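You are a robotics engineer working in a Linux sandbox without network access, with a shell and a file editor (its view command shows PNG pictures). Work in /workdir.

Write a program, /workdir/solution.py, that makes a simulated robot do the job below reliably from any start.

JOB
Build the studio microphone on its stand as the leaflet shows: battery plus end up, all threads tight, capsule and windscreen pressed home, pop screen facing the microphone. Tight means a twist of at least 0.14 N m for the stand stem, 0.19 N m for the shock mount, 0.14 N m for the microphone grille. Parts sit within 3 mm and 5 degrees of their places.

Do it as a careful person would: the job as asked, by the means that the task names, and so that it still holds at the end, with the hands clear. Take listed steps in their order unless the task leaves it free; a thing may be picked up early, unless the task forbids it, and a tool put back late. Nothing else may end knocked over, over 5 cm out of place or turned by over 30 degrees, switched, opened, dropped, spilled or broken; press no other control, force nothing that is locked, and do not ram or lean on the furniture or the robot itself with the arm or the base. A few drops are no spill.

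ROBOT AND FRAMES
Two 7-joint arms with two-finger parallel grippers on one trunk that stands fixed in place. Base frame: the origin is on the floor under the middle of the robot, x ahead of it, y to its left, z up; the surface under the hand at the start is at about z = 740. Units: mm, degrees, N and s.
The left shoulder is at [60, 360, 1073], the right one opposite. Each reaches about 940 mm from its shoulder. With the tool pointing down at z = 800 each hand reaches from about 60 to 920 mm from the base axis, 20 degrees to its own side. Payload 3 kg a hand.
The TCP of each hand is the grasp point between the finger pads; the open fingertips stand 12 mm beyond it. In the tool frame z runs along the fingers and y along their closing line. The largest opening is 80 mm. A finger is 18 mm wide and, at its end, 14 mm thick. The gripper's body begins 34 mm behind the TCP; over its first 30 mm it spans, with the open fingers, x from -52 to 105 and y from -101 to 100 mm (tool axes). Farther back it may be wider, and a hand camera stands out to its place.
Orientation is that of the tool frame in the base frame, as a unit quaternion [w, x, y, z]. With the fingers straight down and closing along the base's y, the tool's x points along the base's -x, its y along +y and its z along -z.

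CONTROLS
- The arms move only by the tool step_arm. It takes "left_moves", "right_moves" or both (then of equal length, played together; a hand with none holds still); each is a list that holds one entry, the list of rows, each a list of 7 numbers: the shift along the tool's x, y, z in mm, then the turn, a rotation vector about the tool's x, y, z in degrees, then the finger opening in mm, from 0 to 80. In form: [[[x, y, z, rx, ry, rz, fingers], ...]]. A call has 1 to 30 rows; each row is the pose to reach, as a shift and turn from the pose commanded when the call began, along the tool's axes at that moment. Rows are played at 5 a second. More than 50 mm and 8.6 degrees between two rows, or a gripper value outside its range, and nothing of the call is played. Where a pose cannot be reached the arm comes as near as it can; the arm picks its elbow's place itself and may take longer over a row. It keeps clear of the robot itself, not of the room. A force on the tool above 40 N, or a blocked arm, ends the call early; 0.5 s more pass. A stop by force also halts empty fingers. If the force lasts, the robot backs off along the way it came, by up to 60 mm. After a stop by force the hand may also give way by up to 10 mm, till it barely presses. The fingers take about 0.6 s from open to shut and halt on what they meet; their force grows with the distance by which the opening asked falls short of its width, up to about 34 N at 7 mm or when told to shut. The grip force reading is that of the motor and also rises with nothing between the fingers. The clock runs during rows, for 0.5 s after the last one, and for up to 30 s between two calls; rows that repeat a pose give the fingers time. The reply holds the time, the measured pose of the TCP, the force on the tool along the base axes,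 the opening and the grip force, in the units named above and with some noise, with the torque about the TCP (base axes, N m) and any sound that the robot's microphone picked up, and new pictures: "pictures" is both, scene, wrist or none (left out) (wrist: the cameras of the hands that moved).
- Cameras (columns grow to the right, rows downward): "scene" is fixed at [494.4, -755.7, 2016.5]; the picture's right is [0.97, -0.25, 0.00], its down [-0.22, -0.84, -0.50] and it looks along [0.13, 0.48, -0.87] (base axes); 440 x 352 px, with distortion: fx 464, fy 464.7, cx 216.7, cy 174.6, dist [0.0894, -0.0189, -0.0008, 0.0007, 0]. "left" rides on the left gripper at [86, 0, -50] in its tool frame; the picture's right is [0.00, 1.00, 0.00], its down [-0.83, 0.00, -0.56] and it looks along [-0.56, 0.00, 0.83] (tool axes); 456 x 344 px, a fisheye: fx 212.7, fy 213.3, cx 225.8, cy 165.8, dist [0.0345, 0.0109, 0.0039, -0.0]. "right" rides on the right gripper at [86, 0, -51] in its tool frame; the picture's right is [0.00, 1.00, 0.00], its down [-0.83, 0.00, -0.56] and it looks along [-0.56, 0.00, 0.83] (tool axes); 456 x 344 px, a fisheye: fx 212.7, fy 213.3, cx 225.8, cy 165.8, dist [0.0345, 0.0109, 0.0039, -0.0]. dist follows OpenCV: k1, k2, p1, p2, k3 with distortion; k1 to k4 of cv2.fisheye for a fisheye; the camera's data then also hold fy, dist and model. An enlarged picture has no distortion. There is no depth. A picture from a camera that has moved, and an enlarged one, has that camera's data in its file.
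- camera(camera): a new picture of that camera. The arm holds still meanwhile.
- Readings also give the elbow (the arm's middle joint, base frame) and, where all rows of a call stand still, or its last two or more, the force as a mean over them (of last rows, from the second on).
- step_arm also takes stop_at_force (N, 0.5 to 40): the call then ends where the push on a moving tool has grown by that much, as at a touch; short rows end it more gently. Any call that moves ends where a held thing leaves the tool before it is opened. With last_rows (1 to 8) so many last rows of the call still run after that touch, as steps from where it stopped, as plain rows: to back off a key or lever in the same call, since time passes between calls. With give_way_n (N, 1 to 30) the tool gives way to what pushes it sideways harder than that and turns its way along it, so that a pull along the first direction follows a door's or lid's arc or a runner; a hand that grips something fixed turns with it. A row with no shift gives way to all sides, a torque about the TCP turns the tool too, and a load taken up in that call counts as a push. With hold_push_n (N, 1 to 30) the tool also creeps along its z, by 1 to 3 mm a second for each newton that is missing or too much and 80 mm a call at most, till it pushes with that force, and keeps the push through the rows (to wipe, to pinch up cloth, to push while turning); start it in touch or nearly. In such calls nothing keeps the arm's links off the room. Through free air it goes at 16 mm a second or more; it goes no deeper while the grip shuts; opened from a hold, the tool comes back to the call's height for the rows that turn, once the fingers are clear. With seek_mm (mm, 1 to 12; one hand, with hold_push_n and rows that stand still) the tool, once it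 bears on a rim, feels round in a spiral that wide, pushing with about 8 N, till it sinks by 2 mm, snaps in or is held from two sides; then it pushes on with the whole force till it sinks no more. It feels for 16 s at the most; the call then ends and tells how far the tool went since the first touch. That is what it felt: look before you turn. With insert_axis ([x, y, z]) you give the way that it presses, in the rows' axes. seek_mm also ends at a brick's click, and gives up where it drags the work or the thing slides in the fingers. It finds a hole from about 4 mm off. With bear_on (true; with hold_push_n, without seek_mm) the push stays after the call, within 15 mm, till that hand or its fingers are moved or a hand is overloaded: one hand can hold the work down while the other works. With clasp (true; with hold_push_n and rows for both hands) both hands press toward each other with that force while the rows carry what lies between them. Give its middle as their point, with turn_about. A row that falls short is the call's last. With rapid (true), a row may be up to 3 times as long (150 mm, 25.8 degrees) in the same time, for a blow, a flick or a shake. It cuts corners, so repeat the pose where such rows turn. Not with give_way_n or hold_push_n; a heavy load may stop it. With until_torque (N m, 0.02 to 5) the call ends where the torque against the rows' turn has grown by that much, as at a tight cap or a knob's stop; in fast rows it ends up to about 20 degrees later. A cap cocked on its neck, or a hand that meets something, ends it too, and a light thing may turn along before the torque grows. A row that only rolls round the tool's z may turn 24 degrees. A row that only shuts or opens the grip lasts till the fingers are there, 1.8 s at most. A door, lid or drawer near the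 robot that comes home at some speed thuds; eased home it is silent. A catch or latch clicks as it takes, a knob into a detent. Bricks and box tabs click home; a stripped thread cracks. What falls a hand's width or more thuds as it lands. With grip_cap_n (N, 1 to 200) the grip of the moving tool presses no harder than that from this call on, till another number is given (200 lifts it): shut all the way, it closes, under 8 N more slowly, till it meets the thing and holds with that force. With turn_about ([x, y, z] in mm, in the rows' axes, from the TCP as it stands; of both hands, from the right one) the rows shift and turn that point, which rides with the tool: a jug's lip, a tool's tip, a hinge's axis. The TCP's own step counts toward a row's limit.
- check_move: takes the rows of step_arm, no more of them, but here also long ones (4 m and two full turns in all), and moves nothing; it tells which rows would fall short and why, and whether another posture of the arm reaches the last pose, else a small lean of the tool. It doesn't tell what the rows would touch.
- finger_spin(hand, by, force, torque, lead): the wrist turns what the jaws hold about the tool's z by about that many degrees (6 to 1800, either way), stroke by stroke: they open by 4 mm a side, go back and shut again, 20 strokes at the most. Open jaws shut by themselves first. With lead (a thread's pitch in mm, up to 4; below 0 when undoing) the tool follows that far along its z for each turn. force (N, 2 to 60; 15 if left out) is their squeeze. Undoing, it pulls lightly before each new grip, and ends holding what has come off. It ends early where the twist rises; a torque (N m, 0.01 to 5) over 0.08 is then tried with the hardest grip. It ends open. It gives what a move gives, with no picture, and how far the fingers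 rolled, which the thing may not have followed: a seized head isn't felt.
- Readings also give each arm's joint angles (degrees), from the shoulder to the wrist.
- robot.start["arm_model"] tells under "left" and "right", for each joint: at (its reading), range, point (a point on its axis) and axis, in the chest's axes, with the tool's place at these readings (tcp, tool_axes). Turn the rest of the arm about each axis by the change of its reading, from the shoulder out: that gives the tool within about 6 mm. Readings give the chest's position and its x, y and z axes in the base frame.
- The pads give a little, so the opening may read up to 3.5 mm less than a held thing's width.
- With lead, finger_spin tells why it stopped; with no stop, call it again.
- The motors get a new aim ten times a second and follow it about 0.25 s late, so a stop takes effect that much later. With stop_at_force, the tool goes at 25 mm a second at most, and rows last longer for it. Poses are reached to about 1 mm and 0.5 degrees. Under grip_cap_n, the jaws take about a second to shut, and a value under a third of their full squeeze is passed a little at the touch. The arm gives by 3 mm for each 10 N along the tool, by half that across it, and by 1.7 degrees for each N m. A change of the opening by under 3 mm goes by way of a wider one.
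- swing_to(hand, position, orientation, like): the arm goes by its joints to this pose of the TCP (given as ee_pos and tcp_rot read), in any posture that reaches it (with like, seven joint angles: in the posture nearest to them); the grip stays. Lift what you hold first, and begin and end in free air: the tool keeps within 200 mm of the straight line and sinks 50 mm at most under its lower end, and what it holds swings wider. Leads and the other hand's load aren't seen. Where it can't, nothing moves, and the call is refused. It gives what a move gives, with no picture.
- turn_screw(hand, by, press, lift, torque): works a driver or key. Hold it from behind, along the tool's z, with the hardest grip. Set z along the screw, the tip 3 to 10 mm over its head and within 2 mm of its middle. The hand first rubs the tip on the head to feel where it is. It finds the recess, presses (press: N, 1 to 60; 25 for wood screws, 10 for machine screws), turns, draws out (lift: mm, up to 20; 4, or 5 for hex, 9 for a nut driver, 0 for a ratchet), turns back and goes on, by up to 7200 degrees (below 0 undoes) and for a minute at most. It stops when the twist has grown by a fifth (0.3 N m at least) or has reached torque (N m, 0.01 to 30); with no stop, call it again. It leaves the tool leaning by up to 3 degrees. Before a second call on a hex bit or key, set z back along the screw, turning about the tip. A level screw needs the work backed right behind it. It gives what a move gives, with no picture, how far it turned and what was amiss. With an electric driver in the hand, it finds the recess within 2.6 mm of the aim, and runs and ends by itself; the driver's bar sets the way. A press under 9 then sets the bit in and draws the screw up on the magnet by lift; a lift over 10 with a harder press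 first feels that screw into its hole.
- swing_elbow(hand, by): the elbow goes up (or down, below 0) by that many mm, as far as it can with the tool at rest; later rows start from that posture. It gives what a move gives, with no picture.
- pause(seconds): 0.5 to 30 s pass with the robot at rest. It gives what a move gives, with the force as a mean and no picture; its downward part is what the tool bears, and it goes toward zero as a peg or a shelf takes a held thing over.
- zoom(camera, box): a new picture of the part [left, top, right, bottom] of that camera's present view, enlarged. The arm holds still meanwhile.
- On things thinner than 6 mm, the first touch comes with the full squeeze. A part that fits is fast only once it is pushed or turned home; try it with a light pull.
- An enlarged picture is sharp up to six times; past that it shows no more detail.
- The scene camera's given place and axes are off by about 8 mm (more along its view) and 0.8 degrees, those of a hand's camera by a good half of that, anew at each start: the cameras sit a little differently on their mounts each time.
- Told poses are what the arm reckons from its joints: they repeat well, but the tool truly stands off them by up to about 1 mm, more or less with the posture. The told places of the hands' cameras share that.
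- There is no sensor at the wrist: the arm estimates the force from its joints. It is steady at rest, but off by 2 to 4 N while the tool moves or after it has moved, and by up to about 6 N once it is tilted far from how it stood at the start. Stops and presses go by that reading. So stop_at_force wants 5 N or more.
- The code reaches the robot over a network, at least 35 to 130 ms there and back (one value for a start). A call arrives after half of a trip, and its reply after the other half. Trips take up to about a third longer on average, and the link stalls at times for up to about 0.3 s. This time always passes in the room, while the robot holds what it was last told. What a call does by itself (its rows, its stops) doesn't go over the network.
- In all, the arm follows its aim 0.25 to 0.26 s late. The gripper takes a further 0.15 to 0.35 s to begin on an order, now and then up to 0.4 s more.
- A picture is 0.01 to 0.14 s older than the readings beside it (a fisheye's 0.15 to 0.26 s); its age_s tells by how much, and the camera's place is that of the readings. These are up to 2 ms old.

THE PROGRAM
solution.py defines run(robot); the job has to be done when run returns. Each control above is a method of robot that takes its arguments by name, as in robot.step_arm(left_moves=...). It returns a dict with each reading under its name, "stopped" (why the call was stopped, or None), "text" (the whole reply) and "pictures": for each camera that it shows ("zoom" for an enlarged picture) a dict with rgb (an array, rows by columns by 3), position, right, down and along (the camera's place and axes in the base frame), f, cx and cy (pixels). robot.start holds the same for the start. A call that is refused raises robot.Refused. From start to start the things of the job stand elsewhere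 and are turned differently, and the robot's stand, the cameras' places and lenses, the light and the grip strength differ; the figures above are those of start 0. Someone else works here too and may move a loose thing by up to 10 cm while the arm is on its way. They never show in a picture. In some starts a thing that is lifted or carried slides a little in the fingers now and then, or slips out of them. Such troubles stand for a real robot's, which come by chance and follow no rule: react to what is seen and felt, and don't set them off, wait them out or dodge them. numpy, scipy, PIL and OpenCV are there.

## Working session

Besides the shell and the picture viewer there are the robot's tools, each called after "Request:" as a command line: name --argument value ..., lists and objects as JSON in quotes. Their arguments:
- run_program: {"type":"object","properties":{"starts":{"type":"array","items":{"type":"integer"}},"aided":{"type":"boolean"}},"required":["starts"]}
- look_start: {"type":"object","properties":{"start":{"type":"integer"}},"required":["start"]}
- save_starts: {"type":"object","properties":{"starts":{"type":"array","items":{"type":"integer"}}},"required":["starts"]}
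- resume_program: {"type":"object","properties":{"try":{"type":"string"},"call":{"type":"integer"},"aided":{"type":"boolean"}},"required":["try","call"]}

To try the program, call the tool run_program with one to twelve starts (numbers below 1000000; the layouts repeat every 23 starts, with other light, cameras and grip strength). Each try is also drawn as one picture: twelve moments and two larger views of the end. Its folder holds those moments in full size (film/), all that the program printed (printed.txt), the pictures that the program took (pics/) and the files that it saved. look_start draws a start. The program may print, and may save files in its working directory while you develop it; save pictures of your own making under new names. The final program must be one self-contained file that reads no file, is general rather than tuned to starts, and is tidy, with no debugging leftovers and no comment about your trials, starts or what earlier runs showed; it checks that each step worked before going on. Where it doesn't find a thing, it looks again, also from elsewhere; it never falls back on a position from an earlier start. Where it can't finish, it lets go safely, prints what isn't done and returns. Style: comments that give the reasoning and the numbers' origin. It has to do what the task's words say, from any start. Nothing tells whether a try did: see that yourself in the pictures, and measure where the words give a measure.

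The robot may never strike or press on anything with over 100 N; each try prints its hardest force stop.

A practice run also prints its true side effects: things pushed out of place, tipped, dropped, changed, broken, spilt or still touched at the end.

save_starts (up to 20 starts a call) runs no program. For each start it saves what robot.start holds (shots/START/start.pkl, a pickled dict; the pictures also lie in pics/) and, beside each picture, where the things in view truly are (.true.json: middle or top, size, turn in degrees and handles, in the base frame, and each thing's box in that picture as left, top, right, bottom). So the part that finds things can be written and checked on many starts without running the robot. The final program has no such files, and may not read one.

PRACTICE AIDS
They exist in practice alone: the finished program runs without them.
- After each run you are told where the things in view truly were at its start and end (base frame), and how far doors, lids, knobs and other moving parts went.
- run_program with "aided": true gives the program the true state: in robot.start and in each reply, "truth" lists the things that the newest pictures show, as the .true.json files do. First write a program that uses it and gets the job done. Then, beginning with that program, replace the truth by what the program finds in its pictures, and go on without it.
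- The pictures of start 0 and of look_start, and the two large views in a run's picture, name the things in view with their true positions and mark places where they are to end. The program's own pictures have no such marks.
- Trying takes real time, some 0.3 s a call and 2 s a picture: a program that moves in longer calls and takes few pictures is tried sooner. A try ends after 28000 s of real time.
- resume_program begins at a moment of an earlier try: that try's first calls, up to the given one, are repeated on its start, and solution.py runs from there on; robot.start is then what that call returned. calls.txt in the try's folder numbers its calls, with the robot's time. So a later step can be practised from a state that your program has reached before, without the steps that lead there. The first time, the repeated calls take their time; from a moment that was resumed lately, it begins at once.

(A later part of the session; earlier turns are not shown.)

```bash
cd /workdir && cat b.sh && wc -l src/*.py dev/*.py
```

```text
#!/bin/bash
cd /workdir; cat src/*.py > main.py
if [ -n "$1" ]; then cat main.py dev/common.py dev/$1.py > solution.py; else cp main.py solution.py; fi
python3 -c "import ast;ast.parse(open('solution.py').read())"
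   395 src/a_core.py
   311 src/b_vision.py
   200 src/c_hand.py
   302 src/d_plan.py
   444 src/e_job.py
    23 dev/common.py
    71 dev/dims.py
    20 dev/dims2.py
    29 dev/dims3.py
    10 dev/dims4.py
    10 dev/drop.py
    17 dev/e1.py
     6 dev/e10.py
    28 dev/e11.py
    12 dev/e12.py
    21 dev/e13.py
    25 dev/e14.py
    23 dev/e15.py
    19 dev/e16.py
    22 dev/e17.py
    16 dev/e2.py
    13 dev/e3.py
    15 dev/e4.py
     8 dev/e5.py
    12 dev/e6.py
    14 dev/e7.py
    13 dev/e8.py
    20 dev/e9.py
     5 dev/ed.py
    54 dev/exp.py
    95 dev/full.py
    13 dev/leafshots.py
    41 dev/lib0.py
    44 dev/lib1.py
    18 dev/lie_off.py
     8 dev/m.py
    16 dev/mont.py
    30 dev/off.py
    27 dev/onmate.py
    38 dev/plan_off.py
     2 dev/pre1.py
    19 dev/s.py
    15 dev/t1.py
    80 dev/vis1.py
     7 dev/vv.py
  2611 total
```

```bash
cd /workdir && cat src/a_core.py
```

```text
"""Builds the studio microphone on its stand, in the leaflet's order.

Every part is known by its shape. It is found, and later measured, by laying the edges of that
shape over enlarged pictures from the hands' cameras. One hand carries a part to its place while
the other one watches from the side. Units: mm, degrees, N, N m.
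"""
import contextlib
import functools
import itertools
from collections import namedtuple

import cv2
import numpy as np
from scipy.spatial import cKDTree
from scipy.spatial.distance import cdist
from scipy.spatial.transform import Rotation

TABLE = 740.0                       # height of the table top, from the task
UP = np.array([0.0, 0.0, 1.0])


class Setback(Exception):
    """Something did not go as planned: look again, then try again."""


def rot(vector):
    """Rotation matrix of a rotation vector in degrees."""
    return cv2.Rodrigues(np.radians(np.asarray(vector, float)))[0]


def rotvec(matrix):
    return Rotation.from_matrix(matrix).as_rotvec(degrees=True)


def length(v):
    return np.linalg.norm(v, axis=-1)


def dot(u, v):
    return (u * v).sum(-1)


def unit(v):
    return v / np.maximum(length(v)[..., None], 1e-9)


def bearing(v):
    return np.degrees(np.arctan2(v[..., 1], v[..., 0]))


def wrap(angle, period=360.0):
    return (angle + period / 2) % period - period / 2


def level(yaw):
    """The level unit vector with this bearing."""
    return np.array([np.cos(np.radians(yaw)), np.sin(np.radians(yaw)), 0 * yaw]).T


def grid(*lines):
    """All combinations of the values, one per row."""
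    return np.stack(np.meshgrid(*lines), -1).reshape(-1, len(lines)).astype(float)


def thin(points, most):
    return points[::len(points) // most + 1]


# ---------------------------------------------------------------- shapes

class Lathe:
    """A turned shape, given by its outline as (radius, height) corners.

    Each corner is a circle that shows as an edge, except those listed in `smooth`.
    """
    rim_only = False

    def __init__(self, outline, at=(0, 0, 0), axes=np.eye(3), smooth=()):
        self.outline = np.array(outline, float)
        self.at, self.axes, self.smooth = np.array(at, float), axes, smooth

    def edges(self, eye):
        """Points and tangents of the circles, and of the flanks as seen from the eye."""
        eye = (eye - self.at) @ self.axes
        facing = np.arctan2(eye[1], eye[0])
        points, tangents = [], []
        for i, (r, z) in enumerate(self.outline):
            if r > 0 and i not in self.smooth:
                a = facing + np.linspace(0, 2 * np.pi, int(16 + 2.5 * r), endpoint=False)
                points.append(np.c_[r * np.cos(a), r * np.sin(a), z + 0 * a])
                tangents.append(np.c_[-np.sin(a), np.cos(a), 0 * a])
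        for (r0, z0), (r1, z1) in zip(self.outline[:-1], self.outline[1:]):
            if z1 - z0 < 1.5:
                continue
            # The line of sight grazes a cone where cos(angle) = radius at eye level / range.
            graze = (r0 + (r1 - r0) / (z1 - z0) * (eye[2] - z0)) / (length(eye[:2]) + 1e-6)
            if abs(graze) < 1:
                n = int((z1 - z0) / 1.5)
                for a in facing + np.arccos(graze) * np.array([-1, 1]):
                    out = np.array([np.cos(a), np.sin(a), 0])
                    foot, run = out * r0 + z0 * UP, out * (r1 - r0) + (z1 - z0) * UP
                    points.append(foot + run * (np.arange(n)[:, None] + 0.5) / n)
                    tangents.append(np.tile(unit(run), (n, 1)))
        return np.vstack(points) @ self.axes.T + self.at, np.vstack(tangents) @ self.axes.T

    def distance(self, points):
        """Distance to the surface, below zero inside."""
        q = (points - self.at) @ self.axes
        r, z = np.hypot(q[..., 0], q[..., 1]), q[..., 2]
        nearest, inside = np.full(r.shape, 1e3), np.zeros(r.shape, bool)
        for (r0, z0), (r1, z1) in zip(self.outline, np.roll(self.outline, -1, 0)):
            dr, dz = r1 - r0, z1 - z0
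            if r0 == r1 == 0 or dr == dz == 0:
                continue
            t = np.clip(((r - r0) * dr + (z - z0) * dz) / (dr * dr + dz * dz), 0, 1)
            nearest = np.minimum(nearest, np.hypot(r - r0 - t * dr, z - z0 - t * dz))
            if dz:
                inside ^= ((z0 > z) != (z1 > z)) & (r < r0 + (z - z0) * dr / dz)
        return np.where(inside, -nearest, nearest)

    def skin(self):
        """Points about 4 mm apart all over the surface."""
        rings = []
        for p, q in zip(self.outline, np.roll(self.outline, -1, 0)):
            for r, z in np.linspace(p, q, int(length(q - p) / 4) + 1, endpoint=False):
                a = np.linspace(0, 2 * np.pi, int(1.6 * r) + 1, endpoint=False)
                rings.append(np.c_[r * np.cos(a), r * np.sin(a), z + 0 * a])
        return np.vstack(rings) @ self.axes.T + self.at


class Block:
    """A box between two corners. With `corner`, its upright edges are rounded that much,
    and only its rim against the table is looked for."""

    def __init__(self, low, high, corner=0.0):
        low, high = np.minimum(low, high), np.maximum(low, high)
        self.at, self.half = (low + high) / 2, (high - low) / 2
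        self.corner, self.rim_only = corner, corner > 0

    def edges(self, eye):
        points, tangents = [], []
        for i in range(2 if self.corner else 3):
            j, k = (i + 1) % 3, (i + 2) % 3
            n = int(min(1.4 * self.half[i], 40))
            for u, v in itertools.product({-self.half[j], self.half[j]},
                                          {-self.half[k], self.half[k]}):
                line = np.zeros((n, 3))
                line[:, i] = np.linspace(-0.9, 0.9, n) * (self.half[i] - self.corner)
                line[:, j], line[:, k] = u, v
                points.append(line)
                tangents.append(np.tile(np.eye(3)[i], (n, 1)))
        return np.vstack(points) + self.at, np.vstack(tangents)

    def distance(self, points):
        q = np.abs(points - self.at) - self.half
        x, y, z = q[..., 0] + self.corner, q[..., 1] + self.corner, q[..., 2]
        flat = (np.hypot(np.maximum(x, 0), np.maximum(y, 0))
                + np.minimum(np.maximum(x, y), 0) - self.corner)
        return np.where((flat > 0) & (z > 0), np.hypot(flat, z), np.maximum(flat, z))

    def skin(self, spacing=6):
        points = grid(*(np.linspace(-h, h, int(2 * h / spacing) + 2) for h in self.half)) + self.at
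        return points[np.abs(self.distance(points)) < 2]


def square(half, z0, z1, x=0.0, y=0.0):
    return Block((x - half, y - half, z0), (x + half, y + half, z1))


class Thing:
    """Shapes that move as one. `pos` is the middle of its foot, `axes` its orientation.

    It looks the same when turned by `period` about its axis (0: by any angle). `tint` is its
    colour against the table's, as logarithms of brightness, red over blue, green over both.
    """
    SIGHT_STEPS = np.array([0.6, 1, 1.6, 2.5, 4, 6, 9, 12, 16, 20, 25, 30, 36, 43, 50, 60, 75])

    def __init__(self, name, shapes, period=0, tint=None):
        self.name, self.shapes, self.period, self.tint = name, shapes, period, tint
        self.pos, self.axes = None, np.eye(3)
        self.own_skin = np.vstack([shape.skin() for shape in shapes])
        self.height = self.own_skin[:, 2].max()
        self.radius = length(self.own_skin[:, :2]).max()
        self.size = length(self.own_skin - self.height / 2 * UP).max()

    def put(self, pos, axes=None):
        self.pos = np.array(pos, float)
        self.axes = self.axes if axes is None else axes

    def point(self, height):
        return self.pos + height * self.axes[:, 2]

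    @property
    def middle(self):
        return self.point(self.height / 2)

    @property
    def yaw(self):
        return bearing(self.axes[:, 1]) - 90

    @property
    def lean(self):
        return np.degrees(np.arccos(np.clip(self.axes[2, 2], -1, 1)))

    def skin(self):
        return self.own_skin @ self.axes.T + self.pos

    def own_distance(self, points):
        return np.min([shape.distance(points) for shape in self.shapes], axis=0)

    def distance(self, points):
        return self.own_distance((points - self.pos) @ self.axes)

    def hides(self, points, eye):
        """Which of the points this thing hides from the eye, or comes within 0.7 mm of hiding."""
        way = unit(eye - points)
        along = ((self.middle - points) * way).sum(1)
        near = length(points + along[:, None] * way - self.middle) < self.size + 1
        hidden = np.zeros(len(points), bool)
        if near.any():
            steps = along[near, None] + np.arange(-self.size, self.size, 3.0)
            steps = np.clip(steps, 2.5, length(eye - points[near])[:, None] - 40)
            samples = points[near, None] + way[near, None] * steps[..., None]
            hidden[near] = (self.distance(samples) < 0.7).any(1)
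        return hidden

    def edges(self, eye):
        """The edges that face the eye: points, tangents, and whether they are part of the
        silhouette, which shows even where the thing itself is all black."""
        eye = (eye - self.pos) @ self.axes
        found = []
        for shape in self.shapes:
            points, tangents = shape.edges(eye)
            sight = unit(eye - points)[:, None] * self.SIGHT_STEPS[:, None]
            clear = (self.own_distance(points[:, None] + sight) > -0.03).all(1)
            points, tangents, behind = points[clear], tangents[clear], (points[:, None] - sight)[clear]
            rim = (self.own_distance(behind) > -0.03).all(1)
            found.append(np.c_[points, tangents, rim][rim | (not shape.rim_only)])
        found = np.vstack(found)
        return found[:, :3] @ self.axes.T + self.pos, found[:, 3:6] @ self.axes.T, found[:, 6]

    def rest(self, lean):
        """How it rests on the table with its axis about `lean` from upright (0, 90 or 180):
        its pos from the spot under its middle, and its axes."""
        # Lying, it settles at the slope that brings its mass lowest.
        ways = [rot([0, angle, 0]) for angle in ([lean] if lean != 90 else range(75, 106))]
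        axes = min(ways, key=lambda a: (self.own_skin @ a[2]).mean() - (self.own_skin @ a[2]).min())
        return np.array([-axes[0, 2] * self.height / 2, 0, -(self.own_skin @ axes[2]).min()]), axes


# ---------------------------------------------------------------- the kit
# All sizes were measured by fitting these shapes to close pictures from several sides.

STUD, SOCKET = (-25, 0), (50, 0)            # on the base, for the stem and the post
HOLDER, PEG = (6, 37.6, 9), (63.5, 7.5, 31)     # on the parts stand: feet of post and pop screen
LEAFLET_LEAN = 30

# Where the pads may take a part: its width there, the stretch of its axis with that width, TCP
# heights to try, the closing line's angle from the part's y, and how far the TCP stays back.
Grip = namedtuple("Grip", "width band heights phase back", defaults=(0, 0))
# The twist that the job asks for; the pitch; the TCP's height over the part's foot while
# turning; a squeeze with which the pads slip at some 0.3 N m.
Thread = namedtuple("Thread", "twist pitch height squeeze")


class Part(Thing):
    """A part and its place: on `mate`, over the mate's point `at`.

    Heights of its foot over the mate's: `mouth` where it first meets the stand, `stop` where it
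    comes to rest when pushed on, `seat` where it ends. It may be let go up to `slide` above its
    stop where the fingers can't follow it further. `squeeze` is the grip that it takes.
    """

    def __init__(self, name, shapes, tint, mate, mouth, seat, grips, period=0, at=(0, 0),
                 stop=None, slide=0, squeeze=40, thread=None, snaps=False):
        super().__init__(name, shapes, period, tint)
        self.mate, self.at, self.mouth, self.seat, self.stop = mate, at, mouth, seat, stop or seat
        self.grips, self.slide, self.squeeze = grips, slide, squeeze
        self.thread, self.snaps = thread, snaps

    def place(self, height):
        """Its pos and axes on the mate, at this height."""
        return self.mate.pos + self.mate.axes @ [*self.at, height], self.mate.axes

    @property
    def level(self):
        """How high its foot is over the mate's."""
        return self.pos[2] - self.mate.pos[2]

    @property
    def skew(self):
        """By how much it is turned from the nearest way that it may face."""
        return wrap(self.yaw - self.mate.yaw, self.period) if self.period else 0.0

    def is_on(self):
        """Whether it is down on its mate, well within the job's 3 mm and 5 degrees."""
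        return (length((self.pos - self.place(0)[0])[:2]) < 3 and abs(self.skew) < 3.5
                and self.seat - 3 < self.level < self.stop + 2.5)


def make_kit():
    """The base, the parts stand, the leaflet, and the parts in the leaflet's order."""
    base = Thing("base", period=360, tint=(-0.8, 0, 0), shapes=[
        Block((-84.6, -59.7, 0), (84.6, 59.7, 14.8), corner=32),
        Lathe([(0, 16), (16, 16), (14, 20), (4.9, 20), (4.9, 30), (4, 31.8), (0, 31.8)],
              at=(*STUD, 0), smooth=(4,)),
        square(8.4, 16, 40, *SOCKET), square(6.5, 40, 40, *SOCKET)])
    stand = Thing("parts stand", period=360, tint=(-0.1, 0.3, 0.04), shapes=[
        Block((-79.5, -67, 0.5), (79.5, 67, 8.3), corner=1),
        Lathe([(15.5, 9), (19, 9), (19, 29.5), (15.5, 29.5)], at=(-56, 38, 0)),
        Lathe([(7.7, 9), (11.2, 9), (11.2, 23), (7.7, 23)], at=(-57, -44, 0)),
        Lathe([(7.7, 9), (11.2, 9), (11.2, 17), (7.7, 17)], at=(3.5, -43, 0)),
        square(8.6, 9, 33, *HOLDER[:2]), square(5, 9, 49, *PEG[:2])])
    leaflet = Thing("leaflet", [Block((0, -210, 0), (0, 210, 303))])
    stem = Part(
        "stem", [Lathe([(0, 0), (11, 0), (11, 14), (11, 38.6), (9.8, 39.7), (4.9, 39.7),
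                        (4.9, 48.5), (4, 49), (4, 50.6), (0, 50.6)], smooth=(3, 6, 7))],
        tint=(-0.3, 0, 0), mate=base, at=STUD, mouth=31.8, stop=25, seat=20,
        grips=[Grip(22, (0, 38), (30,))], thread=Thread(0.14, 1.5, 30, 28))
    mount = Part(
        "shock mount",
        [Lathe([(0, 0), (12, 0), (12, 12), (19, 12), (19, 49.8), (16.7, 49.8), (15.4, 48.4),
                (15.4, 17), (0, 17)], smooth=(2, 3, 7)),
         Lathe([(24.9, 16), (28.9, 16), (28.9, 20.4), (24.9, 20.4)]),
         Lathe([(24.9, 42), (28.9, 42), (28.9, 46.5), (24.9, 46.5)])],
        tint=(-1.4, 0, -0.03), mate=stem, mouth=50.6, stop=44.7, seat=39.7,
        grips=[Grip(57.8, (39, 49), (44,))], thread=Thread(0.19, 1.5, 46, 12))
    body = Part(
        "body", [Lathe([(0, 0), (14.9, 0.5), (14.9, 96.9), (11.9, 96.9), (11.9, 114), (11.2, 115),
                        (8.5, 115), (7.5, 113.8), (7.5, 55), (0, 55)], smooth=(8,))],
        tint=(-0.7, 0, 0), mate=mount, mouth=49.8, seat=17.6,
        grips=[Grip(29.8, (0, 96), (88, 70))])
    cube = Part(
        "name cube", [square(25, 0, 30), Lathe([(15.6, 30)])], period=90,
        tint=(-0.5, -0.6, 0.27), mate=body, mouth=115, seat=32.2, slide=26,
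        grips=[Grip(50, (0, 30), (30, 22, 15))])
    # The cap with the nub, the plus end, is the top; the wrapper's white band starts at 36.
    battery = Part(
        "battery", [Lathe([(0, 0), (7.1, 0.5), (7.1, 36.2), (7.1, 48.9), (2.4, 48.9), (2.4, 50.3),
                           (0, 50.3)], smooth=(4,))],
        tint=(-0.6, 0, 0.17), mate=body, mouth=115, seat=55.7, slide=32,
        grips=[Grip(14.2, (0, 49), (49, 44))])
    ring = Part(
        "ring", [Lathe([(12.4, 0), (16.95, 0.4), (16.95, 8.5), (16.4, 9), (13.4, 9), (12.4, 8)],
                       smooth=(2,))],
        tint=(-0.4, 0.75, -0.04), mate=body, mouth=115, seat=97.4, squeeze=12,
        grips=[Grip(33.9, (0, 9), (13.5, 16))])
    capsule = Part(
        "capsule", [Lathe([(0, 0), (7.1, 0), (7.1, 8), (11.6, 8), (11.6, 28), (10, 32), (0, 32)],
                          smooth=(2, 4))],
        tint=(-0.55, 0.65, 0.17), mate=body, mouth=115, seat=107.1, snaps=True,
        grips=[Grip(23.2, (8, 28), (24,))])
    grille = Part(
        "grille", [Lathe([(0, 0), (16.6, 0), (16.6, 10), (21.05, 14.5), (21.05, 42), (17.9, 48.3),
                          (10, 49.6), (0, 50)], smooth=(2, 6))],
        tint=(-0.5, 0, 0), mate=body, mouth=139.1, stop=110.7, seat=107.3,
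        grips=[Grip(42.1, (15, 42), (40, 34))], thread=Thread(0.14, 1.0, 42, 17))
    windscreen = Part(
        "windscreen", [Lathe([(0, 0), (28.4, 0.5), (28.4, 37.3), (26.6, 45), (20, 50.5),
                              (10, 53.5), (0, 54)], smooth=(3, 4, 5))],
        tint=(-0.7, 1.0, -0.48), mate=grille, mouth=50, seat=13.7, squeeze=15, snaps=True,
        grips=[Grip(56.8, (0, 38), (38, 32))])
    post = Part(
        "post", [square(4.95, 0, 139.5)], period=90,
        tint=(-0.9, 0.08, 0), mate=base, at=SOCKET, mouth=40, seat=16,
        grips=[Grip(9.9, (40, 139), (120, 95))])
    # The disc's normal is the screen's x. It is taken by the rim, or by the sleeve if it lies flat.
    screen = Part(
        "pop screen",
        [square(8.35, 0, 26.5),
         Lathe([(0, -1), (34.8, -1), (34.8, -3.8), (39.7, -3.8), (39.7, 3.8), (34.8, 3.8),
                (34.8, 1), (0, 1)], at=(0, 0, 65.5), axes=rot([0, 90, 0]), smooth=(1, 6))],
        period=180, tint=(-1.0, 0, 0), mate=post, mouth=139.5, seat=122,
        grips=[Grip(7.6, None, (65.5,), phase=90, back=35), Grip(7.6, None, (101,), phase=90),
               Grip(16.7, (0, 26), (9,))])
    return base, stand, leaflet, [stem, mount, body, cube, battery, ring, capsule, grille,
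                                  windscreen, post, screen]


@functools.cache
def gripper_shapes(opening):
    """The hand in its tool frame, fingers last: sizes from the task, and from pictures of it."""
    shapes = [Block((-22, -104, -110), (22, 104, -34)),     # body
              Block((-46, -46, -210), (46, 46, -95)),       # wrist
              Block((-33, -90, -150), (33, 90, -75)),       # flange and handle
              Block((-53, -18, -80), (-22, 18, -43)),       # block at the back
              Block((68, -15, -80), (106, 15, -36)),        # camera
              Block((22, -8, -98), (75, 8, -60))]           # its stalk
    for side in (-1, 1):
        inner = side * opening / 2
        shapes += [Block((-9, inner, -7), (9, inner + side * 14.5, 12)),
                   Block((-10.5, inner + side * 8, -34), (10.5, inner + side * 26, -7))]
    return shapes
```

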